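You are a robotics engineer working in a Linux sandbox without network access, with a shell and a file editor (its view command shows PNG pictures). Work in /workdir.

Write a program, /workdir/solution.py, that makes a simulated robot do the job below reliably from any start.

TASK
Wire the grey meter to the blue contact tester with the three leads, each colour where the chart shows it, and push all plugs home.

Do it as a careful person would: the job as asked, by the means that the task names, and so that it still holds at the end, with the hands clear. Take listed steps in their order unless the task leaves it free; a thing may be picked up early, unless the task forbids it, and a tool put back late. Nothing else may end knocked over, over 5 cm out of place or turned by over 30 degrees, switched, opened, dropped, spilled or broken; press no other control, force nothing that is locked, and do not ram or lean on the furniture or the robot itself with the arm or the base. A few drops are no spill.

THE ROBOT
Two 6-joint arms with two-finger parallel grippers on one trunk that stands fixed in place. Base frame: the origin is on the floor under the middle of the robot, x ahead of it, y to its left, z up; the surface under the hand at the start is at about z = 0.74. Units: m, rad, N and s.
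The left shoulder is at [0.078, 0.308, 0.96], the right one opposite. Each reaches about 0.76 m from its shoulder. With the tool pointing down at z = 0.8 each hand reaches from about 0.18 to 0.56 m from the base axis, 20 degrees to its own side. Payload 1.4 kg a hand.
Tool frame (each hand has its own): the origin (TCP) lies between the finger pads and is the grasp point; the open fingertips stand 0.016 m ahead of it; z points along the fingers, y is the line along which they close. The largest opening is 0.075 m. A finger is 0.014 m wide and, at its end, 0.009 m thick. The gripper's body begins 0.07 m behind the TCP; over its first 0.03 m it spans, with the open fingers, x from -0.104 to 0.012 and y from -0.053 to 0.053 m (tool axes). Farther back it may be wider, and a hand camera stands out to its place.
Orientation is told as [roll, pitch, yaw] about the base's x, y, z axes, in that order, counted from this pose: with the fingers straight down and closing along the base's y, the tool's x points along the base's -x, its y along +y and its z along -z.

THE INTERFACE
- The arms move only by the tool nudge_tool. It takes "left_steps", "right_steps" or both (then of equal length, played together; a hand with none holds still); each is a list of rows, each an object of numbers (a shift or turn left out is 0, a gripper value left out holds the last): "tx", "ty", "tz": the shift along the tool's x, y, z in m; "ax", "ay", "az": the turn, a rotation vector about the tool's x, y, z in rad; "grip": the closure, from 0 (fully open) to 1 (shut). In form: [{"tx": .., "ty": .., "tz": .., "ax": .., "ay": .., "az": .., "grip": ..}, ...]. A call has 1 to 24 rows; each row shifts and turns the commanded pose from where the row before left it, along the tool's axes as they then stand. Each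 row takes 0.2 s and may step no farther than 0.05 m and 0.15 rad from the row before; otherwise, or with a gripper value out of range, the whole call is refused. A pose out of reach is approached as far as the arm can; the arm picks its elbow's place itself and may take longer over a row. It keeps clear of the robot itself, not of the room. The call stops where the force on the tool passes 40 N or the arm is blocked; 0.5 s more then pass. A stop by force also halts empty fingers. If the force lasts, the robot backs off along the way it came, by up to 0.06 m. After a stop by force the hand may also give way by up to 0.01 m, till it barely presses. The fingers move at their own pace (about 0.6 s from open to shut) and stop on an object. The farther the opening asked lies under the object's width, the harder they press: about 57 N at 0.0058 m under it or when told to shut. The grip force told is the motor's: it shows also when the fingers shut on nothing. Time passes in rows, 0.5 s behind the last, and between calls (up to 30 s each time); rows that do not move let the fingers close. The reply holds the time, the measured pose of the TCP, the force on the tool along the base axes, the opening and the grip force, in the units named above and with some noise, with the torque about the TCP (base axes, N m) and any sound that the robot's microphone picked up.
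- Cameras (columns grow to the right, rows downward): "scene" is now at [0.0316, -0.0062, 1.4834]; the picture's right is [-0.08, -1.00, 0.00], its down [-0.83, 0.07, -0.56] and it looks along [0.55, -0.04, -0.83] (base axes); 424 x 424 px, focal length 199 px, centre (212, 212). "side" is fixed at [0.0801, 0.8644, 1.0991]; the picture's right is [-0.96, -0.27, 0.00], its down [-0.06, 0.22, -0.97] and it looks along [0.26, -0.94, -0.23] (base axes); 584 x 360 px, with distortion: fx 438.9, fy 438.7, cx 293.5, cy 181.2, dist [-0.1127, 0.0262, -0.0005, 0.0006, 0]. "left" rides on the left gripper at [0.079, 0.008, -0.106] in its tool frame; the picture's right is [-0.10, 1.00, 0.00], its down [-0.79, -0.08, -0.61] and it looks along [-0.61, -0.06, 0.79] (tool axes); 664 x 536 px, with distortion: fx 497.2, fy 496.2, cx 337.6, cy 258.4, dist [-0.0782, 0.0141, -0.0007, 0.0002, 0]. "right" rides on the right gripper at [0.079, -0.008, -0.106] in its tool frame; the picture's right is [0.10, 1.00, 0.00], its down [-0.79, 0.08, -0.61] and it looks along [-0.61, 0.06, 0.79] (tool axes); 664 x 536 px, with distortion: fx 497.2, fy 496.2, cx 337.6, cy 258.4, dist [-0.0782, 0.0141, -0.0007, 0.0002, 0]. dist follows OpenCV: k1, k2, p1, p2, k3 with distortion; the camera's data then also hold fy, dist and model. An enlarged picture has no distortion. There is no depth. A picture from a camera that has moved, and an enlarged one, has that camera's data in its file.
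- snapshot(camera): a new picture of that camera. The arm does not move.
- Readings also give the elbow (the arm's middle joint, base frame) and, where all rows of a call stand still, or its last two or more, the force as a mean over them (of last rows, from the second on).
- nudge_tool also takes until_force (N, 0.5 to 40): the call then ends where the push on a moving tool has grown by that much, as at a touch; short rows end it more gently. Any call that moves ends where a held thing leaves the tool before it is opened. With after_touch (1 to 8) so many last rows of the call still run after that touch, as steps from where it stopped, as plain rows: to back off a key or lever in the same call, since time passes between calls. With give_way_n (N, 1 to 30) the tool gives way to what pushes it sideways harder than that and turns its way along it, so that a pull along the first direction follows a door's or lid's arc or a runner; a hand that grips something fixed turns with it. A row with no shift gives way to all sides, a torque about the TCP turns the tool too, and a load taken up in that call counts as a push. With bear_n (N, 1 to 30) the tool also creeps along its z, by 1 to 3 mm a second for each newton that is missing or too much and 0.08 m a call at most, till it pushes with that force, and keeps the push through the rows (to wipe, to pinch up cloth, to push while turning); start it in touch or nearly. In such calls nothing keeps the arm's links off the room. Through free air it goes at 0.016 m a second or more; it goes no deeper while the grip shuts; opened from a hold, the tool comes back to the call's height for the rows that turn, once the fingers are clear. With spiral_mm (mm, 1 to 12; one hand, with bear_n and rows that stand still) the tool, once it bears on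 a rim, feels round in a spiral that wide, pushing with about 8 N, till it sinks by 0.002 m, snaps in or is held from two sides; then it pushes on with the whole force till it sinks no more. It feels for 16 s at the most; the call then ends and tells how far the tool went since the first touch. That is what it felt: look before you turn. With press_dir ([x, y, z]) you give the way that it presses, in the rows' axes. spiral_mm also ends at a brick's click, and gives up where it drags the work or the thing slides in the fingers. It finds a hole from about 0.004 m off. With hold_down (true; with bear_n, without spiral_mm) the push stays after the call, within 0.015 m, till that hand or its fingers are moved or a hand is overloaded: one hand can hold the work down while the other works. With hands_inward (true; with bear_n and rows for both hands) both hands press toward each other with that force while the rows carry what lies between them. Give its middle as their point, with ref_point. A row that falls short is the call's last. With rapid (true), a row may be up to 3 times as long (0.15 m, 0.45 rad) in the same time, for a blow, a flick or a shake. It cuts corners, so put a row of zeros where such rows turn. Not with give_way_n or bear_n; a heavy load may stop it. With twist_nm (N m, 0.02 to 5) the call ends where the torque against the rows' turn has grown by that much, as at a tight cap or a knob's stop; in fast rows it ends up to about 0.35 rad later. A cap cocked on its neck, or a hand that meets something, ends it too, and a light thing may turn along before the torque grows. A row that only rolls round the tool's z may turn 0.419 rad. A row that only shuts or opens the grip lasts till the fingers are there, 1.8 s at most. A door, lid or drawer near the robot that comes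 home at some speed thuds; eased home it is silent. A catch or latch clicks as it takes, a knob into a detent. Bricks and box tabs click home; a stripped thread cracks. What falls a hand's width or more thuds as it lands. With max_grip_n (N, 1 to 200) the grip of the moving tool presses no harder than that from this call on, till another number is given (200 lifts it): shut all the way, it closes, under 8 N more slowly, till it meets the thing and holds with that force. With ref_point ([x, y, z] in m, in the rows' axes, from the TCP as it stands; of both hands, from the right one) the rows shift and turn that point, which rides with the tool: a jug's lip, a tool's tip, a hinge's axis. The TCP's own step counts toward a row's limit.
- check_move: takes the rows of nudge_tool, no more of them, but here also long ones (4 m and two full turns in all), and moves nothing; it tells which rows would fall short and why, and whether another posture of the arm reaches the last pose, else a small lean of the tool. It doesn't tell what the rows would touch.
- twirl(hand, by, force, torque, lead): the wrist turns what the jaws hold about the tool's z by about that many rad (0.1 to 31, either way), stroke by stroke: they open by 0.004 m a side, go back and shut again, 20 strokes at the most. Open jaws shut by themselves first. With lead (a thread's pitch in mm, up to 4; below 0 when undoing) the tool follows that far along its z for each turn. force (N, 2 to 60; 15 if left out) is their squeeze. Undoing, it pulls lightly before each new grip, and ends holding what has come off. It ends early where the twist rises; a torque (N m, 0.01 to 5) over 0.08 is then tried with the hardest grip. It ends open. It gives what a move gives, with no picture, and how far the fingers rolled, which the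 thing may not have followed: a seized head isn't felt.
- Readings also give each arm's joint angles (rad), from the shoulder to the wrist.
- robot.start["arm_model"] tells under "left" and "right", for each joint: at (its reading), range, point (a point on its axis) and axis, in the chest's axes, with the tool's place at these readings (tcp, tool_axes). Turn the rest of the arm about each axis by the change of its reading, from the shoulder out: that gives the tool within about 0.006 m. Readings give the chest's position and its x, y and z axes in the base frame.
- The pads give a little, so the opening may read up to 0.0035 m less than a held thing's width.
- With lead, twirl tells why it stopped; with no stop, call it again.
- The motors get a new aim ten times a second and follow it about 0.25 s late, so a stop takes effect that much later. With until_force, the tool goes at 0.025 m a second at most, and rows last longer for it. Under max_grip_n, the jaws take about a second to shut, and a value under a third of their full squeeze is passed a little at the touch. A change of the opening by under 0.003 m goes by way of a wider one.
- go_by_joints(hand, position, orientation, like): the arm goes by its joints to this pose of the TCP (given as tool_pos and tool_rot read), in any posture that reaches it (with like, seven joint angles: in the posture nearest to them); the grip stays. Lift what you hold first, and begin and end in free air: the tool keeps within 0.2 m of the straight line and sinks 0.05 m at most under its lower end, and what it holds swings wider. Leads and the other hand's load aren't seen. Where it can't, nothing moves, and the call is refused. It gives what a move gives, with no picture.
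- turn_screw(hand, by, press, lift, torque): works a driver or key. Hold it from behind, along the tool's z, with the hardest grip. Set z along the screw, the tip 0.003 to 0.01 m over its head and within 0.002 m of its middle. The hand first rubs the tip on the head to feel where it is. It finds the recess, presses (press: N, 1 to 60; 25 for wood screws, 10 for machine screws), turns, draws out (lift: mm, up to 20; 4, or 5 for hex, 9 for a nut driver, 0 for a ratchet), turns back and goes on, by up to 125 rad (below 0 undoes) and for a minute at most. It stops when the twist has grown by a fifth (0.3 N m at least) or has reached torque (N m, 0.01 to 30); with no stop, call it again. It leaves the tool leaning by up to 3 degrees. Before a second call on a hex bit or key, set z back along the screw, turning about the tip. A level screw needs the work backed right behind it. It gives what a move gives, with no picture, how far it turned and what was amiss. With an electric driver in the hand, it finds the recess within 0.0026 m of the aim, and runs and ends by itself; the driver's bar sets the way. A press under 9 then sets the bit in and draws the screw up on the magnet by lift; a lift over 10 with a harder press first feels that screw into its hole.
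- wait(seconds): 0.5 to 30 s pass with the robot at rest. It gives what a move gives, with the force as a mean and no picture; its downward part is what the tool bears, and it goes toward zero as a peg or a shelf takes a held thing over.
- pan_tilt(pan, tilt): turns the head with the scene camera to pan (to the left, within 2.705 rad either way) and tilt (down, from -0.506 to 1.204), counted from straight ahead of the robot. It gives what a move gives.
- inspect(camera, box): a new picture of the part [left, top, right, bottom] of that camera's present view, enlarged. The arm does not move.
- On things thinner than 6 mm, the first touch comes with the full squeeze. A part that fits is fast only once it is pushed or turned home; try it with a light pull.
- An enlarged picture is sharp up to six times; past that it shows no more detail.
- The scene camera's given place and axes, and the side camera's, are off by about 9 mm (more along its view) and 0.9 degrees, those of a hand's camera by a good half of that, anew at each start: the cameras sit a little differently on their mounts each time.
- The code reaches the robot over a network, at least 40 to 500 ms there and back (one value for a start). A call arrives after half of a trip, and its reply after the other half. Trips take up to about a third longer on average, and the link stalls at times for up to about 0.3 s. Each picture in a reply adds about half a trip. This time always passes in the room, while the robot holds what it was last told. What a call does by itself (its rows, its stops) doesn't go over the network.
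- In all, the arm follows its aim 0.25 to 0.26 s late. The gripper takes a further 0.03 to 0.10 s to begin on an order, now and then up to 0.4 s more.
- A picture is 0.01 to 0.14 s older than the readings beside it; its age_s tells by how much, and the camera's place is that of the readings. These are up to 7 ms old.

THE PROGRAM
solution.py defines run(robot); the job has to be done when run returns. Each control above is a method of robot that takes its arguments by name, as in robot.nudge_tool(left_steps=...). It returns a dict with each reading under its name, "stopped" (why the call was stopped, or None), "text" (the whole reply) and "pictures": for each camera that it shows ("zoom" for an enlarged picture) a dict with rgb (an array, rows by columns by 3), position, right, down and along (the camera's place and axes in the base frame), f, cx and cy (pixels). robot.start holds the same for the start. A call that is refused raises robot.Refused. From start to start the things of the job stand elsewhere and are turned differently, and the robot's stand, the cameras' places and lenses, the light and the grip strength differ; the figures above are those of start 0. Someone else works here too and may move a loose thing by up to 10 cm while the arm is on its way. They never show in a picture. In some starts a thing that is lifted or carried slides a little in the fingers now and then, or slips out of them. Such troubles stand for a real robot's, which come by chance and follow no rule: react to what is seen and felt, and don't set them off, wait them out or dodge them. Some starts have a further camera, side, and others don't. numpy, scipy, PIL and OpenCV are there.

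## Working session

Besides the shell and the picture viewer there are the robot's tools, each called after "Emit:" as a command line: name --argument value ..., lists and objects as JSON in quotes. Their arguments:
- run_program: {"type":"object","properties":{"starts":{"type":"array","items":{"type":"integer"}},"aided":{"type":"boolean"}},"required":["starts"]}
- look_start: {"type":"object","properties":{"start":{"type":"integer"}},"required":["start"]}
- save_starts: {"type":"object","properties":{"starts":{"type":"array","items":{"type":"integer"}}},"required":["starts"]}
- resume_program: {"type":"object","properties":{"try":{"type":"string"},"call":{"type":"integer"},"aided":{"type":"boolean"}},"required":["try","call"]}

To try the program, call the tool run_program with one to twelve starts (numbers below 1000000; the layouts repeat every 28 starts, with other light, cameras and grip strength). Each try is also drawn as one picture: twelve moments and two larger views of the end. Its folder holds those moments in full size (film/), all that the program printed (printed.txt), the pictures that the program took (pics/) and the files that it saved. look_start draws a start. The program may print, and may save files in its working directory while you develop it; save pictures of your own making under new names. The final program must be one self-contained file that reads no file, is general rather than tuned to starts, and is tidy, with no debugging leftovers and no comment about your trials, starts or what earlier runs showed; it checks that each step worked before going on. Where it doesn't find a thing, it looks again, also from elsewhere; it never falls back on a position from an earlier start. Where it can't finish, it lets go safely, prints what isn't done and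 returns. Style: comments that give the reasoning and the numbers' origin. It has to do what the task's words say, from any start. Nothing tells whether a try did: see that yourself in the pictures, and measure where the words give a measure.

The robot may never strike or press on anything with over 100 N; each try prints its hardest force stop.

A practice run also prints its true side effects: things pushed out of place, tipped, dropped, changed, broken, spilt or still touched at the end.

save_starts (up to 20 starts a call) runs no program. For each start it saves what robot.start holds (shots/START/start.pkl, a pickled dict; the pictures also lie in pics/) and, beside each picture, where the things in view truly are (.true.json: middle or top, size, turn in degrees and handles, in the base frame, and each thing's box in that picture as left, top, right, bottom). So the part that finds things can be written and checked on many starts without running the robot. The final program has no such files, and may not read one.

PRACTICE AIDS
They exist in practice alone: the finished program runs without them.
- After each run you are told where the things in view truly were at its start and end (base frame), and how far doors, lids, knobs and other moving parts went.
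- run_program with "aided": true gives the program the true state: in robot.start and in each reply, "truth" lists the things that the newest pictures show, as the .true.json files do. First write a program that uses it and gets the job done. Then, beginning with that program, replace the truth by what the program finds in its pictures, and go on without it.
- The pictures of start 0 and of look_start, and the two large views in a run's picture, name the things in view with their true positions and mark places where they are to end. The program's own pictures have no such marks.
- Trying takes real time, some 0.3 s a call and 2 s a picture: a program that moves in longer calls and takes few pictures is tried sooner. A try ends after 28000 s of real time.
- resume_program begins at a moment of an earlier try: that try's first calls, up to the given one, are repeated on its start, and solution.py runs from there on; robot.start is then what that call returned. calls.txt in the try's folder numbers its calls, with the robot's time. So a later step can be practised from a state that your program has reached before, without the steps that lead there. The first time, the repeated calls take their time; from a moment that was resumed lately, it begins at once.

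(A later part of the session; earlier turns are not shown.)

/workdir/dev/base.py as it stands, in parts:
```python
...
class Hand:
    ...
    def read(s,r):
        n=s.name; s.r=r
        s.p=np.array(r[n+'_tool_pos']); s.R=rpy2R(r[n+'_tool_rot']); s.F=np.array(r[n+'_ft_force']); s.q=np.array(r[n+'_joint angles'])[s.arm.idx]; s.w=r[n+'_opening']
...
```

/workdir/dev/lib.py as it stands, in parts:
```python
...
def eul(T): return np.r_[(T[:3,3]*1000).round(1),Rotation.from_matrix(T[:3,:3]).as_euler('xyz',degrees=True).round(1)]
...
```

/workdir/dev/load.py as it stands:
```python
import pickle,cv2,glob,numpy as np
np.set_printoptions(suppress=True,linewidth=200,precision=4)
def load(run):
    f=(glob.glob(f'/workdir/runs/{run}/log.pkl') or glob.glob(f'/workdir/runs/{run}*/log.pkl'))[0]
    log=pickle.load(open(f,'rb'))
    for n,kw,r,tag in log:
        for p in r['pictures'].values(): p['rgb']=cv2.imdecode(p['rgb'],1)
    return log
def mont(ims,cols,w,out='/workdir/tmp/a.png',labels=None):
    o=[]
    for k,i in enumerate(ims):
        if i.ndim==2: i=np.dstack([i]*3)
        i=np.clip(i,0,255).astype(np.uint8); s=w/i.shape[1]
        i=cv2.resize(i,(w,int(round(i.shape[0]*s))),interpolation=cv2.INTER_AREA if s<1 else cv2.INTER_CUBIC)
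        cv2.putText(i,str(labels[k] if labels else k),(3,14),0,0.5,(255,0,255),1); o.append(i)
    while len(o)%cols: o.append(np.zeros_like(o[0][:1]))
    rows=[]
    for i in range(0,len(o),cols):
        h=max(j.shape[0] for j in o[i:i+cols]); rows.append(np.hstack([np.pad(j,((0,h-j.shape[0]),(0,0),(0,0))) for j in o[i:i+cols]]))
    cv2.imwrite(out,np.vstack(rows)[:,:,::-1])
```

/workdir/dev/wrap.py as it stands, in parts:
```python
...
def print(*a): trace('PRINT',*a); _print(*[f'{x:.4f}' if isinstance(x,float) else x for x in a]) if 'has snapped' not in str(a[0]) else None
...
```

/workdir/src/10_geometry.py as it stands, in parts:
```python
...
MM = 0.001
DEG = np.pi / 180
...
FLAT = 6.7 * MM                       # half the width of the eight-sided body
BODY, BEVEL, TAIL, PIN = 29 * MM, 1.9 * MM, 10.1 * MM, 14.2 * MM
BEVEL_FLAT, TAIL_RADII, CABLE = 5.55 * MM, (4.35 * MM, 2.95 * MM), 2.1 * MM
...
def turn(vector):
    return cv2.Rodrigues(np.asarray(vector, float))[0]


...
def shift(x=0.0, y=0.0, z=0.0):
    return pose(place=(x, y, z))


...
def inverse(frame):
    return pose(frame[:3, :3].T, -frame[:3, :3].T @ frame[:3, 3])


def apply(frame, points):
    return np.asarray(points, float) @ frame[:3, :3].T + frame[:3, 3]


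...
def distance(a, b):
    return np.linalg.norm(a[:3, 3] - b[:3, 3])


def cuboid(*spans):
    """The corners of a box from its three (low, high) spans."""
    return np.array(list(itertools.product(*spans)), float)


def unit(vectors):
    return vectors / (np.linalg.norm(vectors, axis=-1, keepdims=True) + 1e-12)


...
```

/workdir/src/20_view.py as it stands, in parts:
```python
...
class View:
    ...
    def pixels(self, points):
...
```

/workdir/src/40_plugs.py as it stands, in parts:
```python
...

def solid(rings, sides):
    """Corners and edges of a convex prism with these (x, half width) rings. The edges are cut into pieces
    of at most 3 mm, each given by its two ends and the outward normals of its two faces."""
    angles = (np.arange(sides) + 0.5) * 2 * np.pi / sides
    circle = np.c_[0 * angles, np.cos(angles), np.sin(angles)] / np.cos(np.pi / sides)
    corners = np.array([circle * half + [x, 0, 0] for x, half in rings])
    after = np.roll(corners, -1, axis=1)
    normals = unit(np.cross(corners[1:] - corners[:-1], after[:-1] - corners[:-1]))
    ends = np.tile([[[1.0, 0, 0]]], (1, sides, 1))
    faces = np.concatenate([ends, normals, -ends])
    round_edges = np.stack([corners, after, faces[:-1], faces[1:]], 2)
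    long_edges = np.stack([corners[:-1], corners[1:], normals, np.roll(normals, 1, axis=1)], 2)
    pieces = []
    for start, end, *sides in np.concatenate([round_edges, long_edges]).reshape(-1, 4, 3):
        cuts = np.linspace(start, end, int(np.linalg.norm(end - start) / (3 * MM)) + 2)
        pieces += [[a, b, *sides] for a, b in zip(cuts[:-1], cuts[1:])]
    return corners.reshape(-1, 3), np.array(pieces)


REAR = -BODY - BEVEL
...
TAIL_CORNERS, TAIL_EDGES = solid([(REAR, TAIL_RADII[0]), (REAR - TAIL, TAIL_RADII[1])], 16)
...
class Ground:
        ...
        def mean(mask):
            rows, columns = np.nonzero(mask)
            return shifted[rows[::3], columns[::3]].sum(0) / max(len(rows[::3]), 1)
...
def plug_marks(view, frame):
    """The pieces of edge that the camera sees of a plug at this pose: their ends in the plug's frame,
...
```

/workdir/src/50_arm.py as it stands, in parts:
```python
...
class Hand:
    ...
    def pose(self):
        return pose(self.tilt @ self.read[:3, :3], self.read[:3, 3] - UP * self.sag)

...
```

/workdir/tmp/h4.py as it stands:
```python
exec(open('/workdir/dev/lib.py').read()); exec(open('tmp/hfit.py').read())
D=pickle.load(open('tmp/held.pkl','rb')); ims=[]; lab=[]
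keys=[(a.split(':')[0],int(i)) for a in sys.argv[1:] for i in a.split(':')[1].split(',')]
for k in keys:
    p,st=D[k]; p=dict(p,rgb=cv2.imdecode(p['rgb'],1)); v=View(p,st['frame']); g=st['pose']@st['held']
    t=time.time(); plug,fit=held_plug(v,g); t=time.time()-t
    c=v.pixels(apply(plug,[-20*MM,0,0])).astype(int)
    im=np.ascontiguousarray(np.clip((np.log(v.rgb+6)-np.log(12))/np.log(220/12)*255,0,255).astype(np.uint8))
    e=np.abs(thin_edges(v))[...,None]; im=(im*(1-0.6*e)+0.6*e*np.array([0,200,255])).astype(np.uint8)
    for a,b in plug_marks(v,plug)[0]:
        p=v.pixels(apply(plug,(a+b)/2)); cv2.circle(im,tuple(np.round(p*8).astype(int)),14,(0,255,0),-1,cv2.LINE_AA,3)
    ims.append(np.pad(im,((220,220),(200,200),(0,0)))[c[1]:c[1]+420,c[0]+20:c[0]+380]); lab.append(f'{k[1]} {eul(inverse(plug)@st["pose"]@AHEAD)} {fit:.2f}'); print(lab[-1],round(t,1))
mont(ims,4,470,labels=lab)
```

View /workdir/tmp/a.png

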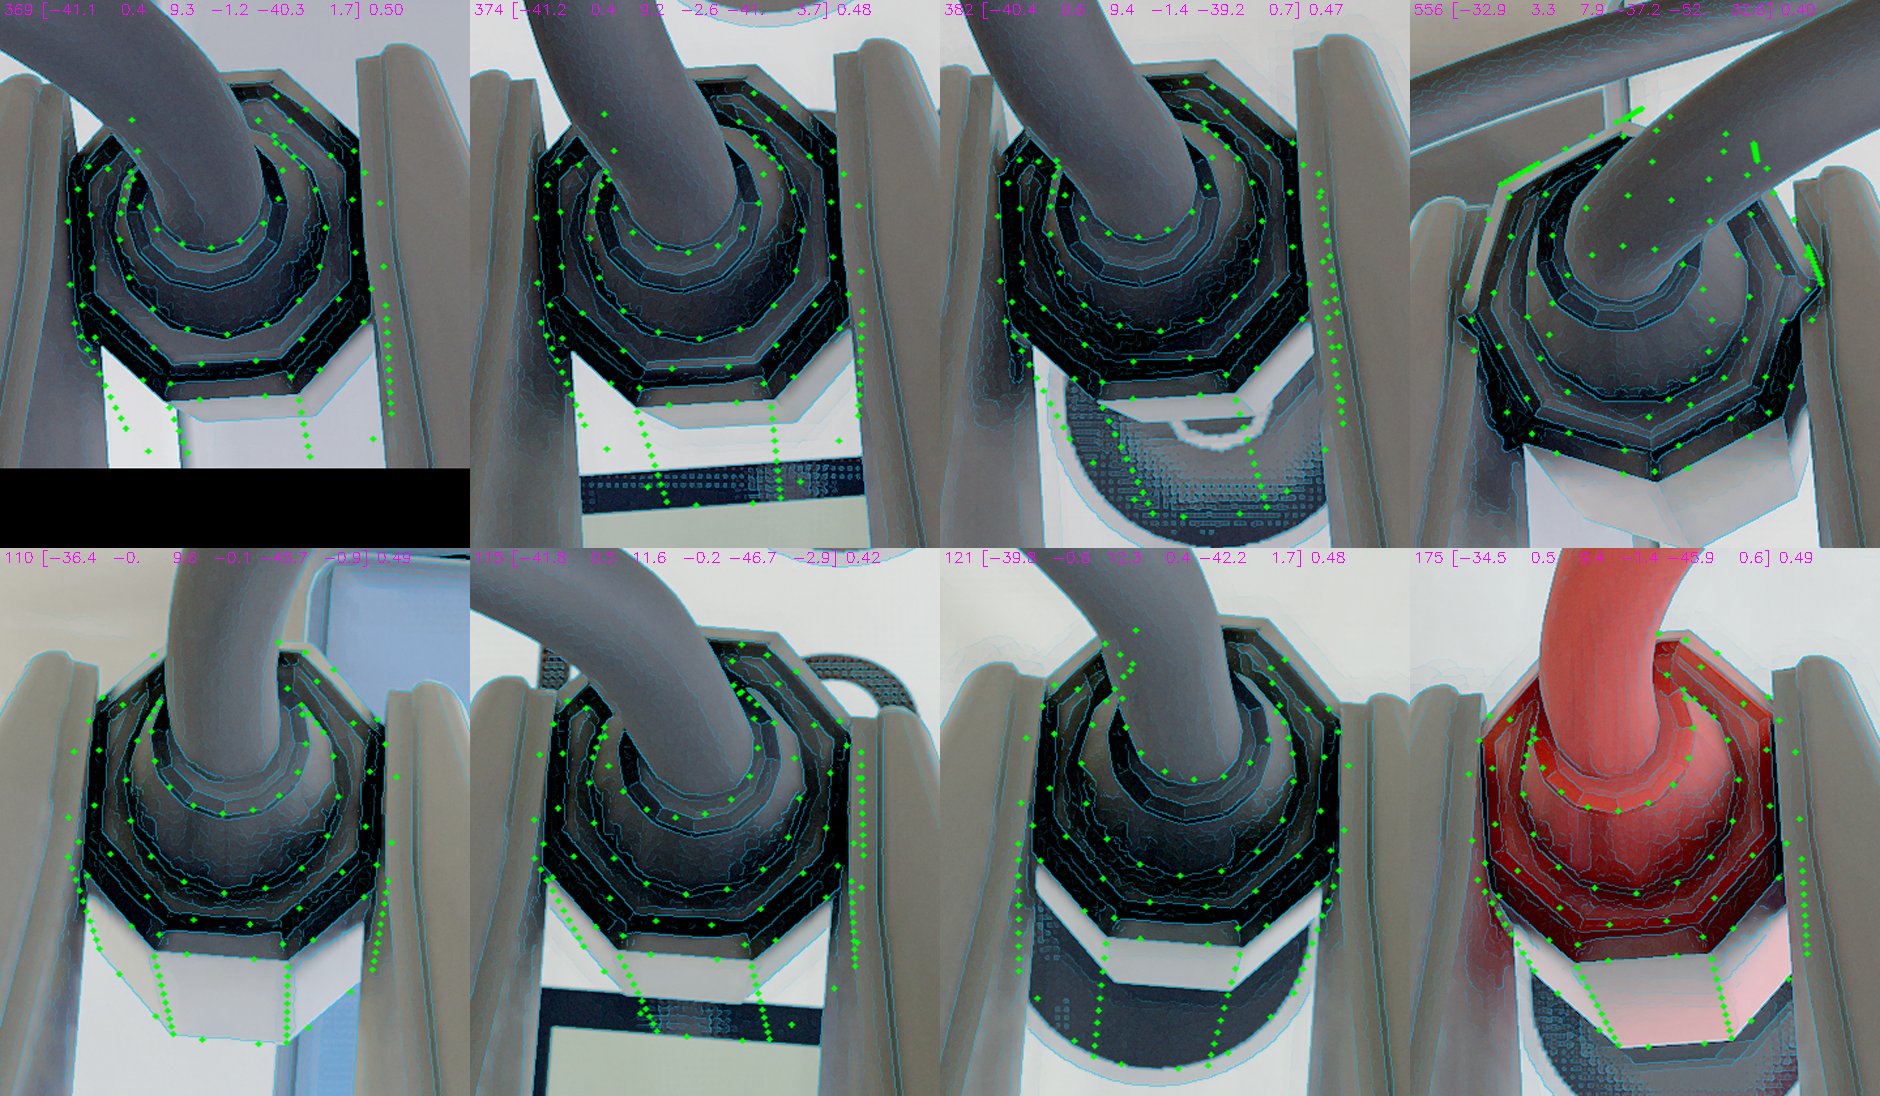

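```bash
cd /workdir && python3 - <<'E'
exec(open('/workdir/dev/lib.py').read())
D=pickle.load(open('tmp/held.pkl','rb'))
print([(k[1],D[k][1]['job'][0],round(eul(inverse(D[k][1]['held']))[4])) for k in D if k[0]=='015_start20'])
print([(k[1],D[k][1]['job'][0],round(eul(inverse(D[k][1]['held']))[4])) for k in D if k[0]=='015_start2'])
ims=[]
for k in [('015_start20',193),('015_start20',316),('015_start2',509)]:
    ims.append(np.clip((np.log(cv2.imdecode(D[k][0]['rgb'],1)+6.)-np.log(12))/np.log(220/12)*255,0,255)[:,100:560])
mont(ims,3,640)
E
```

```text
[(42, 'black', 45), (45, 'black', 39), (49, 'black', 46), (61, 'black', 46), (106, 'yellow', 45), (109, 'yellow', 46), (116, 'yellow', 46), (155, 'yellow', 18), (158, 'yellow', 20), (193, 'yellow', 18), (198, 'yellow', 18), (202, 'yellow', 16), (227, 'yellow', 16), (250, 'yellow', 16), (271, 'yellow', 17), (278, 'yellow', 12), (316, 'yellow', 12), (320, 'yellow', 18), (325, 'yellow', 17), (384, 'red', 45), (419, 'red', 45), (422, 'red', 45), (427, 'red', 45), (494, 'red', 40), (499, 'red', 44), (506, 'red', 44)]
[(42, 'black', 40), (45, 'black', 40), (52, 'black', 40), (93, 'yellow', 40), (96, 'yellow', 42), (102, 'yellow', 41), (141, 'yellow', 45), (144, 'yellow', 46), (149, 'yellow', 46), (196, 'red', 40), (201, 'red', 41), (209, 'red', 40), (251, 'red', 45), (256, 'red', 43), (261, 'red', 44), (369, 'black', 45), (374, 'black', 40), (382, 'black', 45), (509, 'black', -8), (556, 'black', 45), (559, 'black', 45), (564, 'black', 45)]
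```

View /workdir/tmp/a.png

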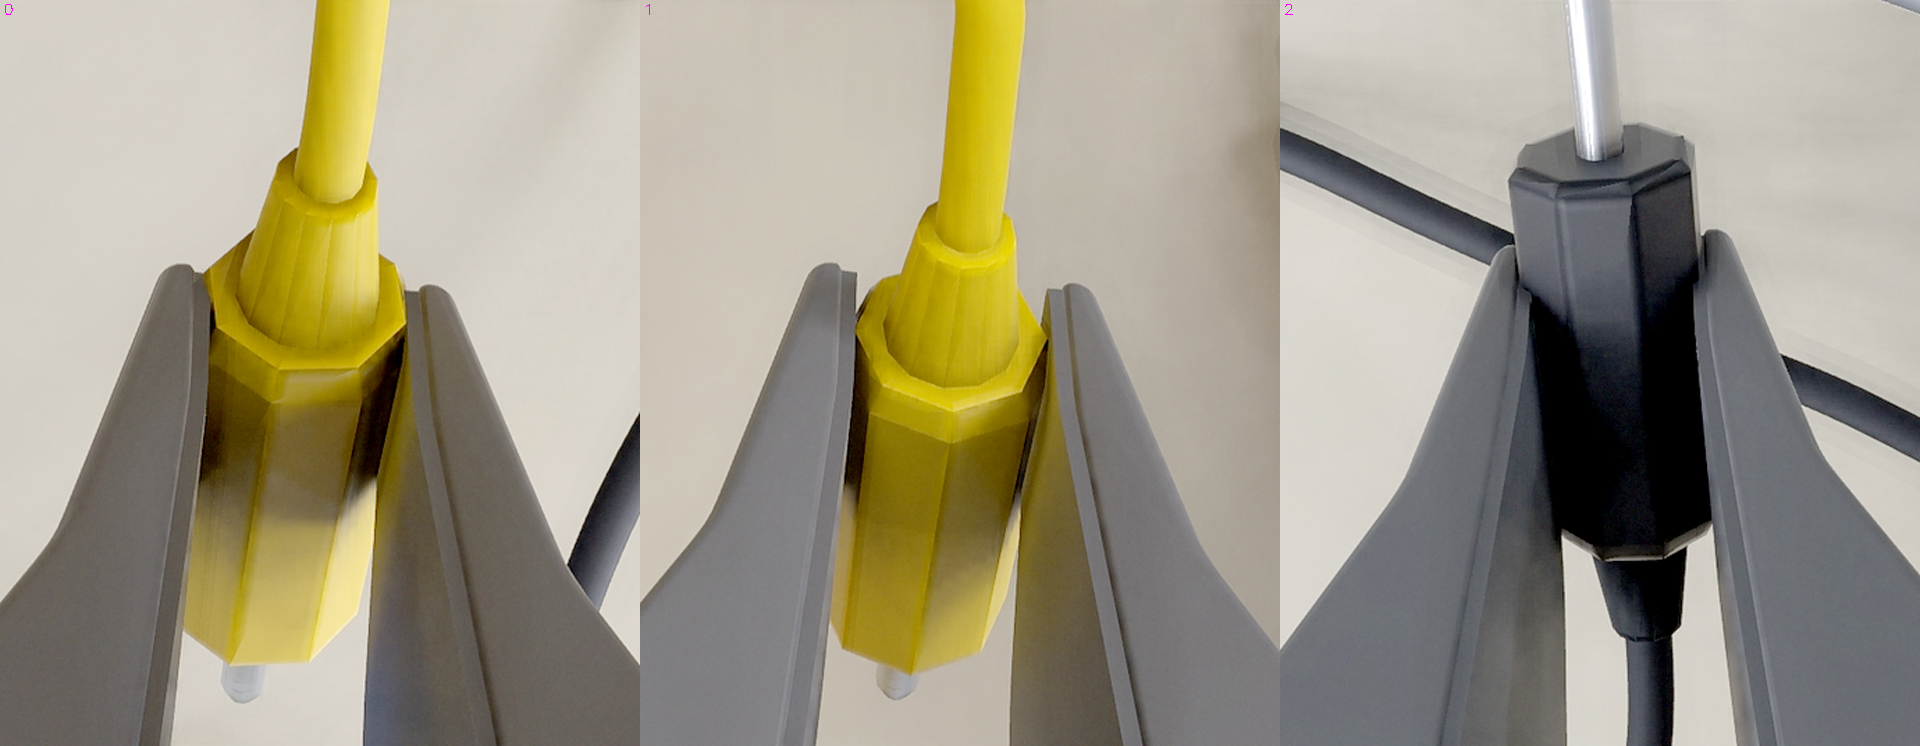

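```bash
cd /workdir && cat > tmp/hfit.py <<'E'
def thin_edges(view):
    """The picture's edges, one pixel wide, as complex numbers: twice their direction, so that dark-to-light
    and light-to-dark are the same, and up to 1 long. A step of 12 % counts half."""
    light = cv2.GaussianBlur(np.log(view.rgb + 12), (0, 0), 1.4)
    down, right = np.gradient(light, axis=(0, 1))
    edges = ((right + 1j * down) ** 2).mean(2)
    ridge = cv2.Canny(*(np.int16(slope * 1e4) for slope in (right, down)), 60, 100, L2gradient=True) > 0
    return ridge * edges / (np.abs(edges) + (STEP / 4.5) ** 2)
STEP=0.12; BIAS=0.25; ANTI=1.0; PRIOR=0.004
_b=solid([(0, FLAT), (-BODY, FLAT), (-BODY - BEVEL / 2, (FLAT + BEVEL_FLAT) / 2), (REAR, BEVEL_FLAT)], 8, 1.5*MM)[1]
_t=solid([(REAR, TAIL_RADII[0]), (REAR - TAIL, TAIL_RADII[1]), (REAR - TAIL - 0.3 * MM, CABLE)], 20)[1]
HELD=np.concatenate([_b,_t[_t[:,0,0]==_t[:,1,0]]])
FRONT=_b[(_b[:,0,0]==0)&(_b[:,1,0]==0)]
def marks(view, frame, upright, edges):
    eye = apply(inverse(frame), view.frame[:3, 3])
    ends = apply(frame, edges[:, :2])
    _, y, z = ((ends.mean(1) - frame[:3,3]) @ upright).T
    keep = np.any(np.einsum("eij,ej->ei", edges[:, 2:], eye - edges[:, 0]) > 0, axis=1) & (np.abs(y) < FLAT - 0.8 * MM) & ((z > 0) | (np.abs(y) > 2.5 * MM))
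    along = np.diff(view.pixels(ends[keep]), axis=1)[:, 0] @ [1, 1j]
    return ends[keep].mean(1), np.abs(along), -np.conj(along / np.abs(along)) ** 2, edges[keep, :2, 0].mean(1)

def held_plug(view, guess, dbg=None):
    pixel = distance(guess, view.frame) / view.focal[0]
    edges = thin_edges(view)
    def steps(span, step):
        return np.arange(-span, span + step / 2, step)
    rear, roll = guess @ shift(REAR), 0.0
    r0 = rear[:3,3]
    for front, blur, turns, moves in (
            (False, 0.15, (np.arange(-15, 23, 7.5), steps(24, 8), [0]), (steps(8, 2), steps(1, 0.2), steps(7, 0.2))),
            (False, 0.08, (steps(4, 2), steps(6, 3), [0]), (steps(3, 1), steps(0.2, 0.1), steps(0.3, 0.1))),
            (True, 0.10, ([0], steps(21, 0.4), steps(3, 0.75)), ([0], [0], steps(0.3, 0.1))),
            (True, 0.06, (steps(2, 1), steps(0.4, 0.2), steps(0.6, 0.3)), (steps(2, 0.5), steps(0.1, 0.05), steps(0.15, 0.05)))):
        sigma = blur * MM / pixel
        field = cv2.GaussianBlur(np.dstack([edges.real, edges.imag]).astype(np.float32), (0, 0), sigma) * sigma * 2.5
        def shown(points, direction):
            seen = cv2.remap(field, view.pixels(points).astype(np.float32), None, cv2.INTER_LINEAR) @ [1, 1j]
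            return np.clip((seen * direction).real, 0, 1)
        sight = unit(rear[:3, 3] - view.frame[:3, 3])
        across = unit(np.cross(sight, rear[:3, 1]))
        moves = cuboid(*moves) * MM @ [sight, np.cross(across, sight), across]
        best = (-np.inf, None, 0.0)
        for more, pitch, yaw in cuboid(*turns) * DEG:
            upright = rear @ pose(turn([0, pitch, yaw])) @ shift(-REAR)
            frame = upright @ pose(turn([roll + more, 0, 0]))
            middles, lengths, directions, xs = marks(view, frame, upright[:3, :3], HELD)
            if not front:
                keep = np.abs(xs - REAR) < BEVEL + 0.1 * MM
                middles, lengths, directions = middles[keep], lengths[keep], directions[keep]
            scores = (shown(middles + moves[:, None], directions) - BIAS) @ lengths
            total = lengths.sum()
            scores = scores - PRIOR * 60 * MM / pixel * np.abs((rear[:3,3] + moves - r0) @ sight) / MM
            if front:
                middles, lengths, directions, _ = marks(view, frame, upright[:3, :3], FRONT)
                span = np.linalg.norm(np.diff(view.pixels(apply(frame, [[0, 0, FLAT], [-BODY, 0, FLAT]])), axis=0))
                backs = np.arange(4 * sigma, span - 4 * sigma, 1.5 * sigma) / span * BODY
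                if len(backs) and len(middles):
                    inner = shown(middles - backs[:, None, None] * frame[:3, 0] + 0, directions) if False else shown(middles - backs[:, None, None] * frame[:3, 0], directions)
                    scores = scores - ANTI * (inner @ lengths).max()
            if scores.max() > best[0]:
                best = scores.max(), shift(*moves[scores.argmax()]) @ upright, scores.max() / total + BIAS, roll + more
        rear, roll = best[1] @ shift(REAR), best[3]
        if dbg is not None: dbg.append(roll)
    return best[1:3]
E
sed -i 's/^def solid(rings, sides):/def solid(rings, sides, longest=3 * MM):/; s/of at most 3 mm, each given/no longer than this, each given/; s|np.linalg.norm(end - start) / (3 \* MM)|np.linalg.norm(end - start) / longest|' src/40_plugs.py
python3 - <<'E'
s=open('/workdir/tmp/h4.py').read()
s=s.replace("plug,fit=held_plug(v,g);","R=[]; plug,fit=held_plug(v,g,R);").replace("""    for a,b in plug_marks(v,plug)[0]:
        p=v.pixels(apply(plug,(a+b)/2)); cv2""","""    for p in v.pixels(marks(v,plug@pose(turn([R[-1],0,0])),plug[:3,:3],HELD)[0]):
        cv2""").replace(",14,(0,255,0)",",11,(0,255,0)")
open('/workdir/tmp/h4.py','w').write(s)
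E
python3 tmp/h4.py 015_start2:369,374,382,556 014_start14:110,115,121,175
```

```text
369 [-39.9   0.3   7.4  -0.1 -48.8   0.5] 0.34 7.4
374 [-39.9   0.4   7.5  -0.1 -48.7   0.2] 0.33 6.7
382 [-42.8   0.2  10.7  -0.  -36.    1.8] 0.29 8.9
556 [-35.    0.4  10.   -0.1 -44.2   1.1] 0.28 8.7
110 [-37.9  -0.1  11.2  -0.  -38.   -0. ] 0.28 8.2
115 [-43.1  -0.5  10.6  -0.3 -53.5   1.7] 0.31 7.3
121 [-46.2  -0.1  10.    0.2 -54.2  -0.6] 0.27 6.5
175 [-44.7  -0.1   7.   -0.4 -63.6   3.3] 0.37 7.8
```

View /workdir/tmp/a.png

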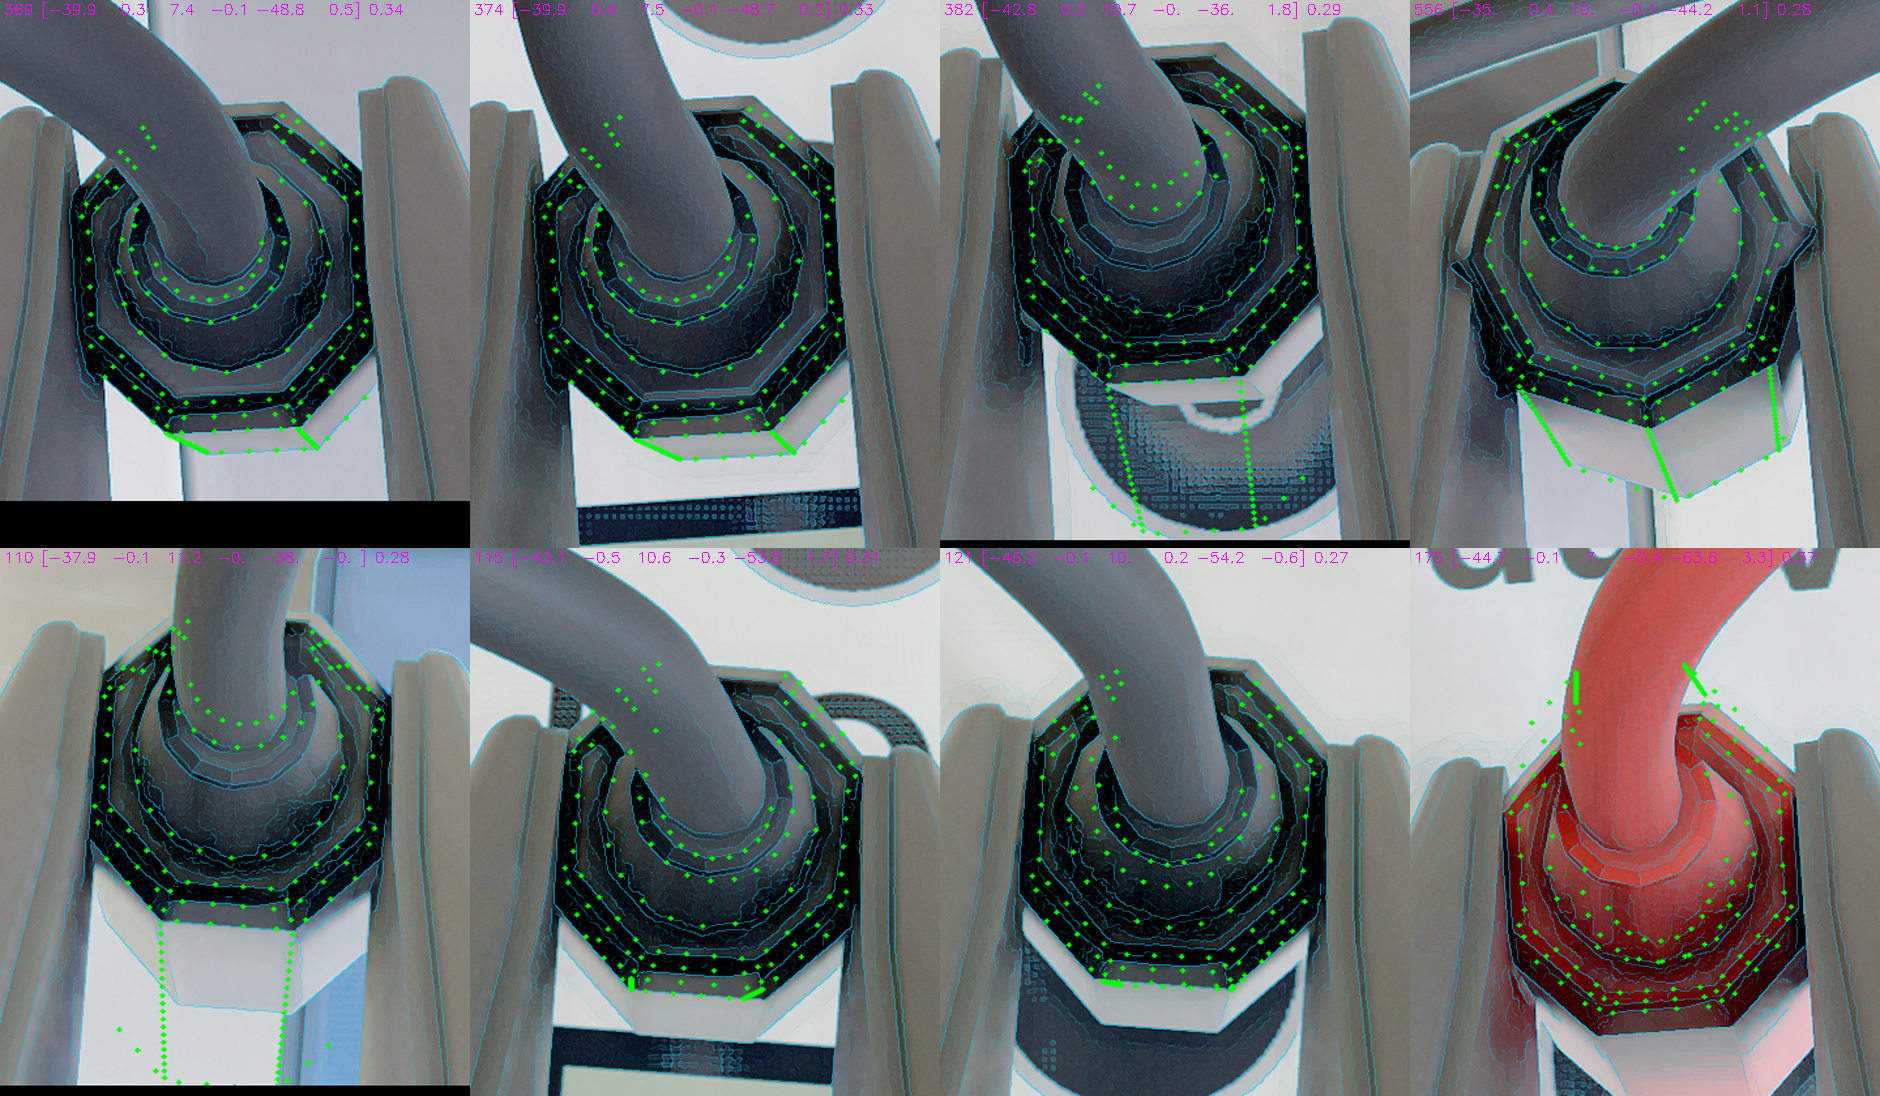

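```bash
cd /workdir && cat > tmp/hfit.py <<'E'
HALF=20; BIAS=0.15; ANTI=1.0; PRIOR=0.01; SIGNED=1.5
HELD=np.concatenate([solid([(0, FLAT), (-BODY, FLAT), (REAR, BEVEL_FLAT)], 8, 1.5*MM)[1], TAIL_EDGES])
def marks(view, frame, upright, edges):
    eye = apply(inverse(frame), view.frame[:3, 3])
    ends = apply(frame, edges[:, :2])
    x, y, z = ((ends.mean(1) - frame[:3,3]) @ upright).T
    facing = np.einsum("eij,ej->ei", edges[:, 2:], unit(eye - edges[:, 0]))
    ring = edges[:, 0, 0] == edges[:, 1, 0]
    keep = (facing.max(1) > 0) & (np.abs(y) < FLAT - 0.8 * MM) & ((z > 0) | (np.abs(y) > 2.5 * MM)) & (ring | (x > REAR) | (facing.min(1) < 0))
    normals = np.diff(view.pixels(ends[keep]), axis=1)[:, 0] @ [[0, 1], [-1, 0]]
    # each edge's first face lies on the side of ...
    middles = ends[keep].mean(1)
    outward = view.pixels(middles + MM * (middles - frame[:3, 3] - x[keep, None] * frame[:3, 0]) / FLAT) - view.pixels(middles)
    normals *= np.sign((normals * outward).sum(1, keepdims=True))
    light = (1 - np.clip(facing[keep], 0, 1)) ** 3
    step = np.abs(light[:, 0] - light[:, 1]) * (ring[keep] | (facing[keep].min(1) < 0)) * (x[keep] < -BODY + 0.1 * MM)
    return middles, np.linalg.norm(normals, axis=1), unit(normals), x[keep], step

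def held_plug(view, guess, dbg=None):
    pixel = distance(guess, view.frame) / view.focal[0]
    def steps(span, step):
        return np.arange(-span, span + step / 2, step)
    rear, roll = guess @ shift(REAR), 0.0
    r0 = rear[:3,3]
    for front, blur, turns, moves in (
            (False, 0.15, (np.arange(-15, 23, 7.5), steps(16, 8), [0]), ([0], steps(1, 0.2), steps(7, 0.2))),
            (False, 0.08, (steps(4, 2), [0], [0]), (steps(6, 1), steps(0.2, 0.1), steps(0.4, 0.1))),
            (True, 0.10, ([0], steps(21, 0.4), steps(3, 0.75)), ([0], [0], steps(0.4, 0.1))),
            (True, 0.06, (steps(2, 1), steps(0.4, 0.2), steps(0.6, 0.3)), (steps(2, 0.5), steps(0.1, 0.05), steps(0.15, 0.05)))):
        sigma = blur * MM / pixel
        band = cv2.GaussianBlur(view.rgb, (0, 0), sigma) - cv2.GaussianBlur(view.rgb, (0, 0), 4 * sigma)
        down, right = np.array(np.gradient(band, axis=(0, 1))) * sigma * 3.3
        tensor = ((right + 1j * down) ** 2).mean(2)
        size = np.sqrt(np.abs(tensor)) + 1e-6
        tensor /= size * (size + HALF)
        field = np.dstack([tensor.real, tensor.imag, np.tanh(right[..., 2] / 60), np.tanh(down[..., 2] / 60)]).astype(np.float32)
        def shown(points, normals):
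            seen = cv2.remap(field, view.pixels(points).astype(np.float32), None, cv2.INTER_LINEAR)
            return np.maximum((seen[..., :2] @ [1, 1j] * (normals @ [1, -1j]) ** 2).real, 0), (seen[..., 2:] * normals).sum(-1)
        sight = unit(rear[:3, 3] - view.frame[:3, 3])
        across = unit(np.cross(sight, rear[:3, 1]))
        moves = cuboid(*moves) * MM @ [sight, np.cross(across, sight), across]
        best = (-np.inf, None, 0.0)
        for more, pitch, yaw in cuboid(*turns) * DEG:
            upright = rear @ pose(turn([0, pitch, yaw])) @ shift(-REAR)
            frame = upright @ pose(turn([roll + more, 0, 0]))
            middles, lengths, normals, xs, step = marks(view, frame, upright[:3, :3], HELD)
            if not front:
                keep = xs < -BODY + 0.1 * MM
                middles, lengths, normals, step, xs = middles[keep], lengths[keep], normals[keep], step[keep], xs[keep]
            edge, signed = shown(middles + moves[:, None], normals)
            scores = (edge - BIAS + SIGNED * step * signed) @ lengths
            total = lengths.sum()
            scores = scores - PRIOR * 20 * MM / pixel * np.abs((rear[:3,3] + moves - r0) @ sight) / MM
            keep = xs > -0.1 * MM
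            span = np.linalg.norm(np.diff(view.pixels(apply(frame, [[0, 0, FLAT], [-BODY, 0, FLAT]])), axis=0))
            backs = np.arange(4 * sigma, span - 6 * sigma, sigma) / span * BODY
            if len(backs) and keep.any():
                scores = scores - ANTI * (shown(middles[keep] - backs[:, None, None] * frame[:3, 0], normals[keep])[0] @ lengths[keep]).max()
            if scores.max() > best[0]:
                best = scores.max(), shift(*moves[scores.argmax()]) @ upright, scores.max() / total + BIAS, roll + more
        rear, roll = best[1] @ shift(REAR), best[3]
        if dbg is not None: dbg.append(roll)
    return best[1:3]
E
sed -i '/thin_edges/d' tmp/h4.py
python3 tmp/h4.py 015_start2:369,374,382,556 014_start14:110,115,121,175
```

```text
369 [-36.4   0.1   7.3  -0.  -48.8   0.8] 0.37 4.3
374 [-36.4   0.2   7.3   0.  -49.1   0. ] 0.34 4.1
382 [-36.4   0.1   7.3   0.  -48.8   0.3] 0.30 3.9
556 [-33.6   0.2   9.6   0.  -44.8   0.4] 0.18 4.2
110 [-33.5  -0.2   9.2   0.  -46.2  -0.8] 0.20 3.9
115 [-38.7  -0.5   9.9  -0.  -54.3   1.5] 0.27 3.7
121 [-38.3  -0.2   9.9   0.  -54.4  -0.5] 0.30 3.7
175 [-36.9   0.2   8.5  -0.  -54.6   1.1] 0.28 3.6
```

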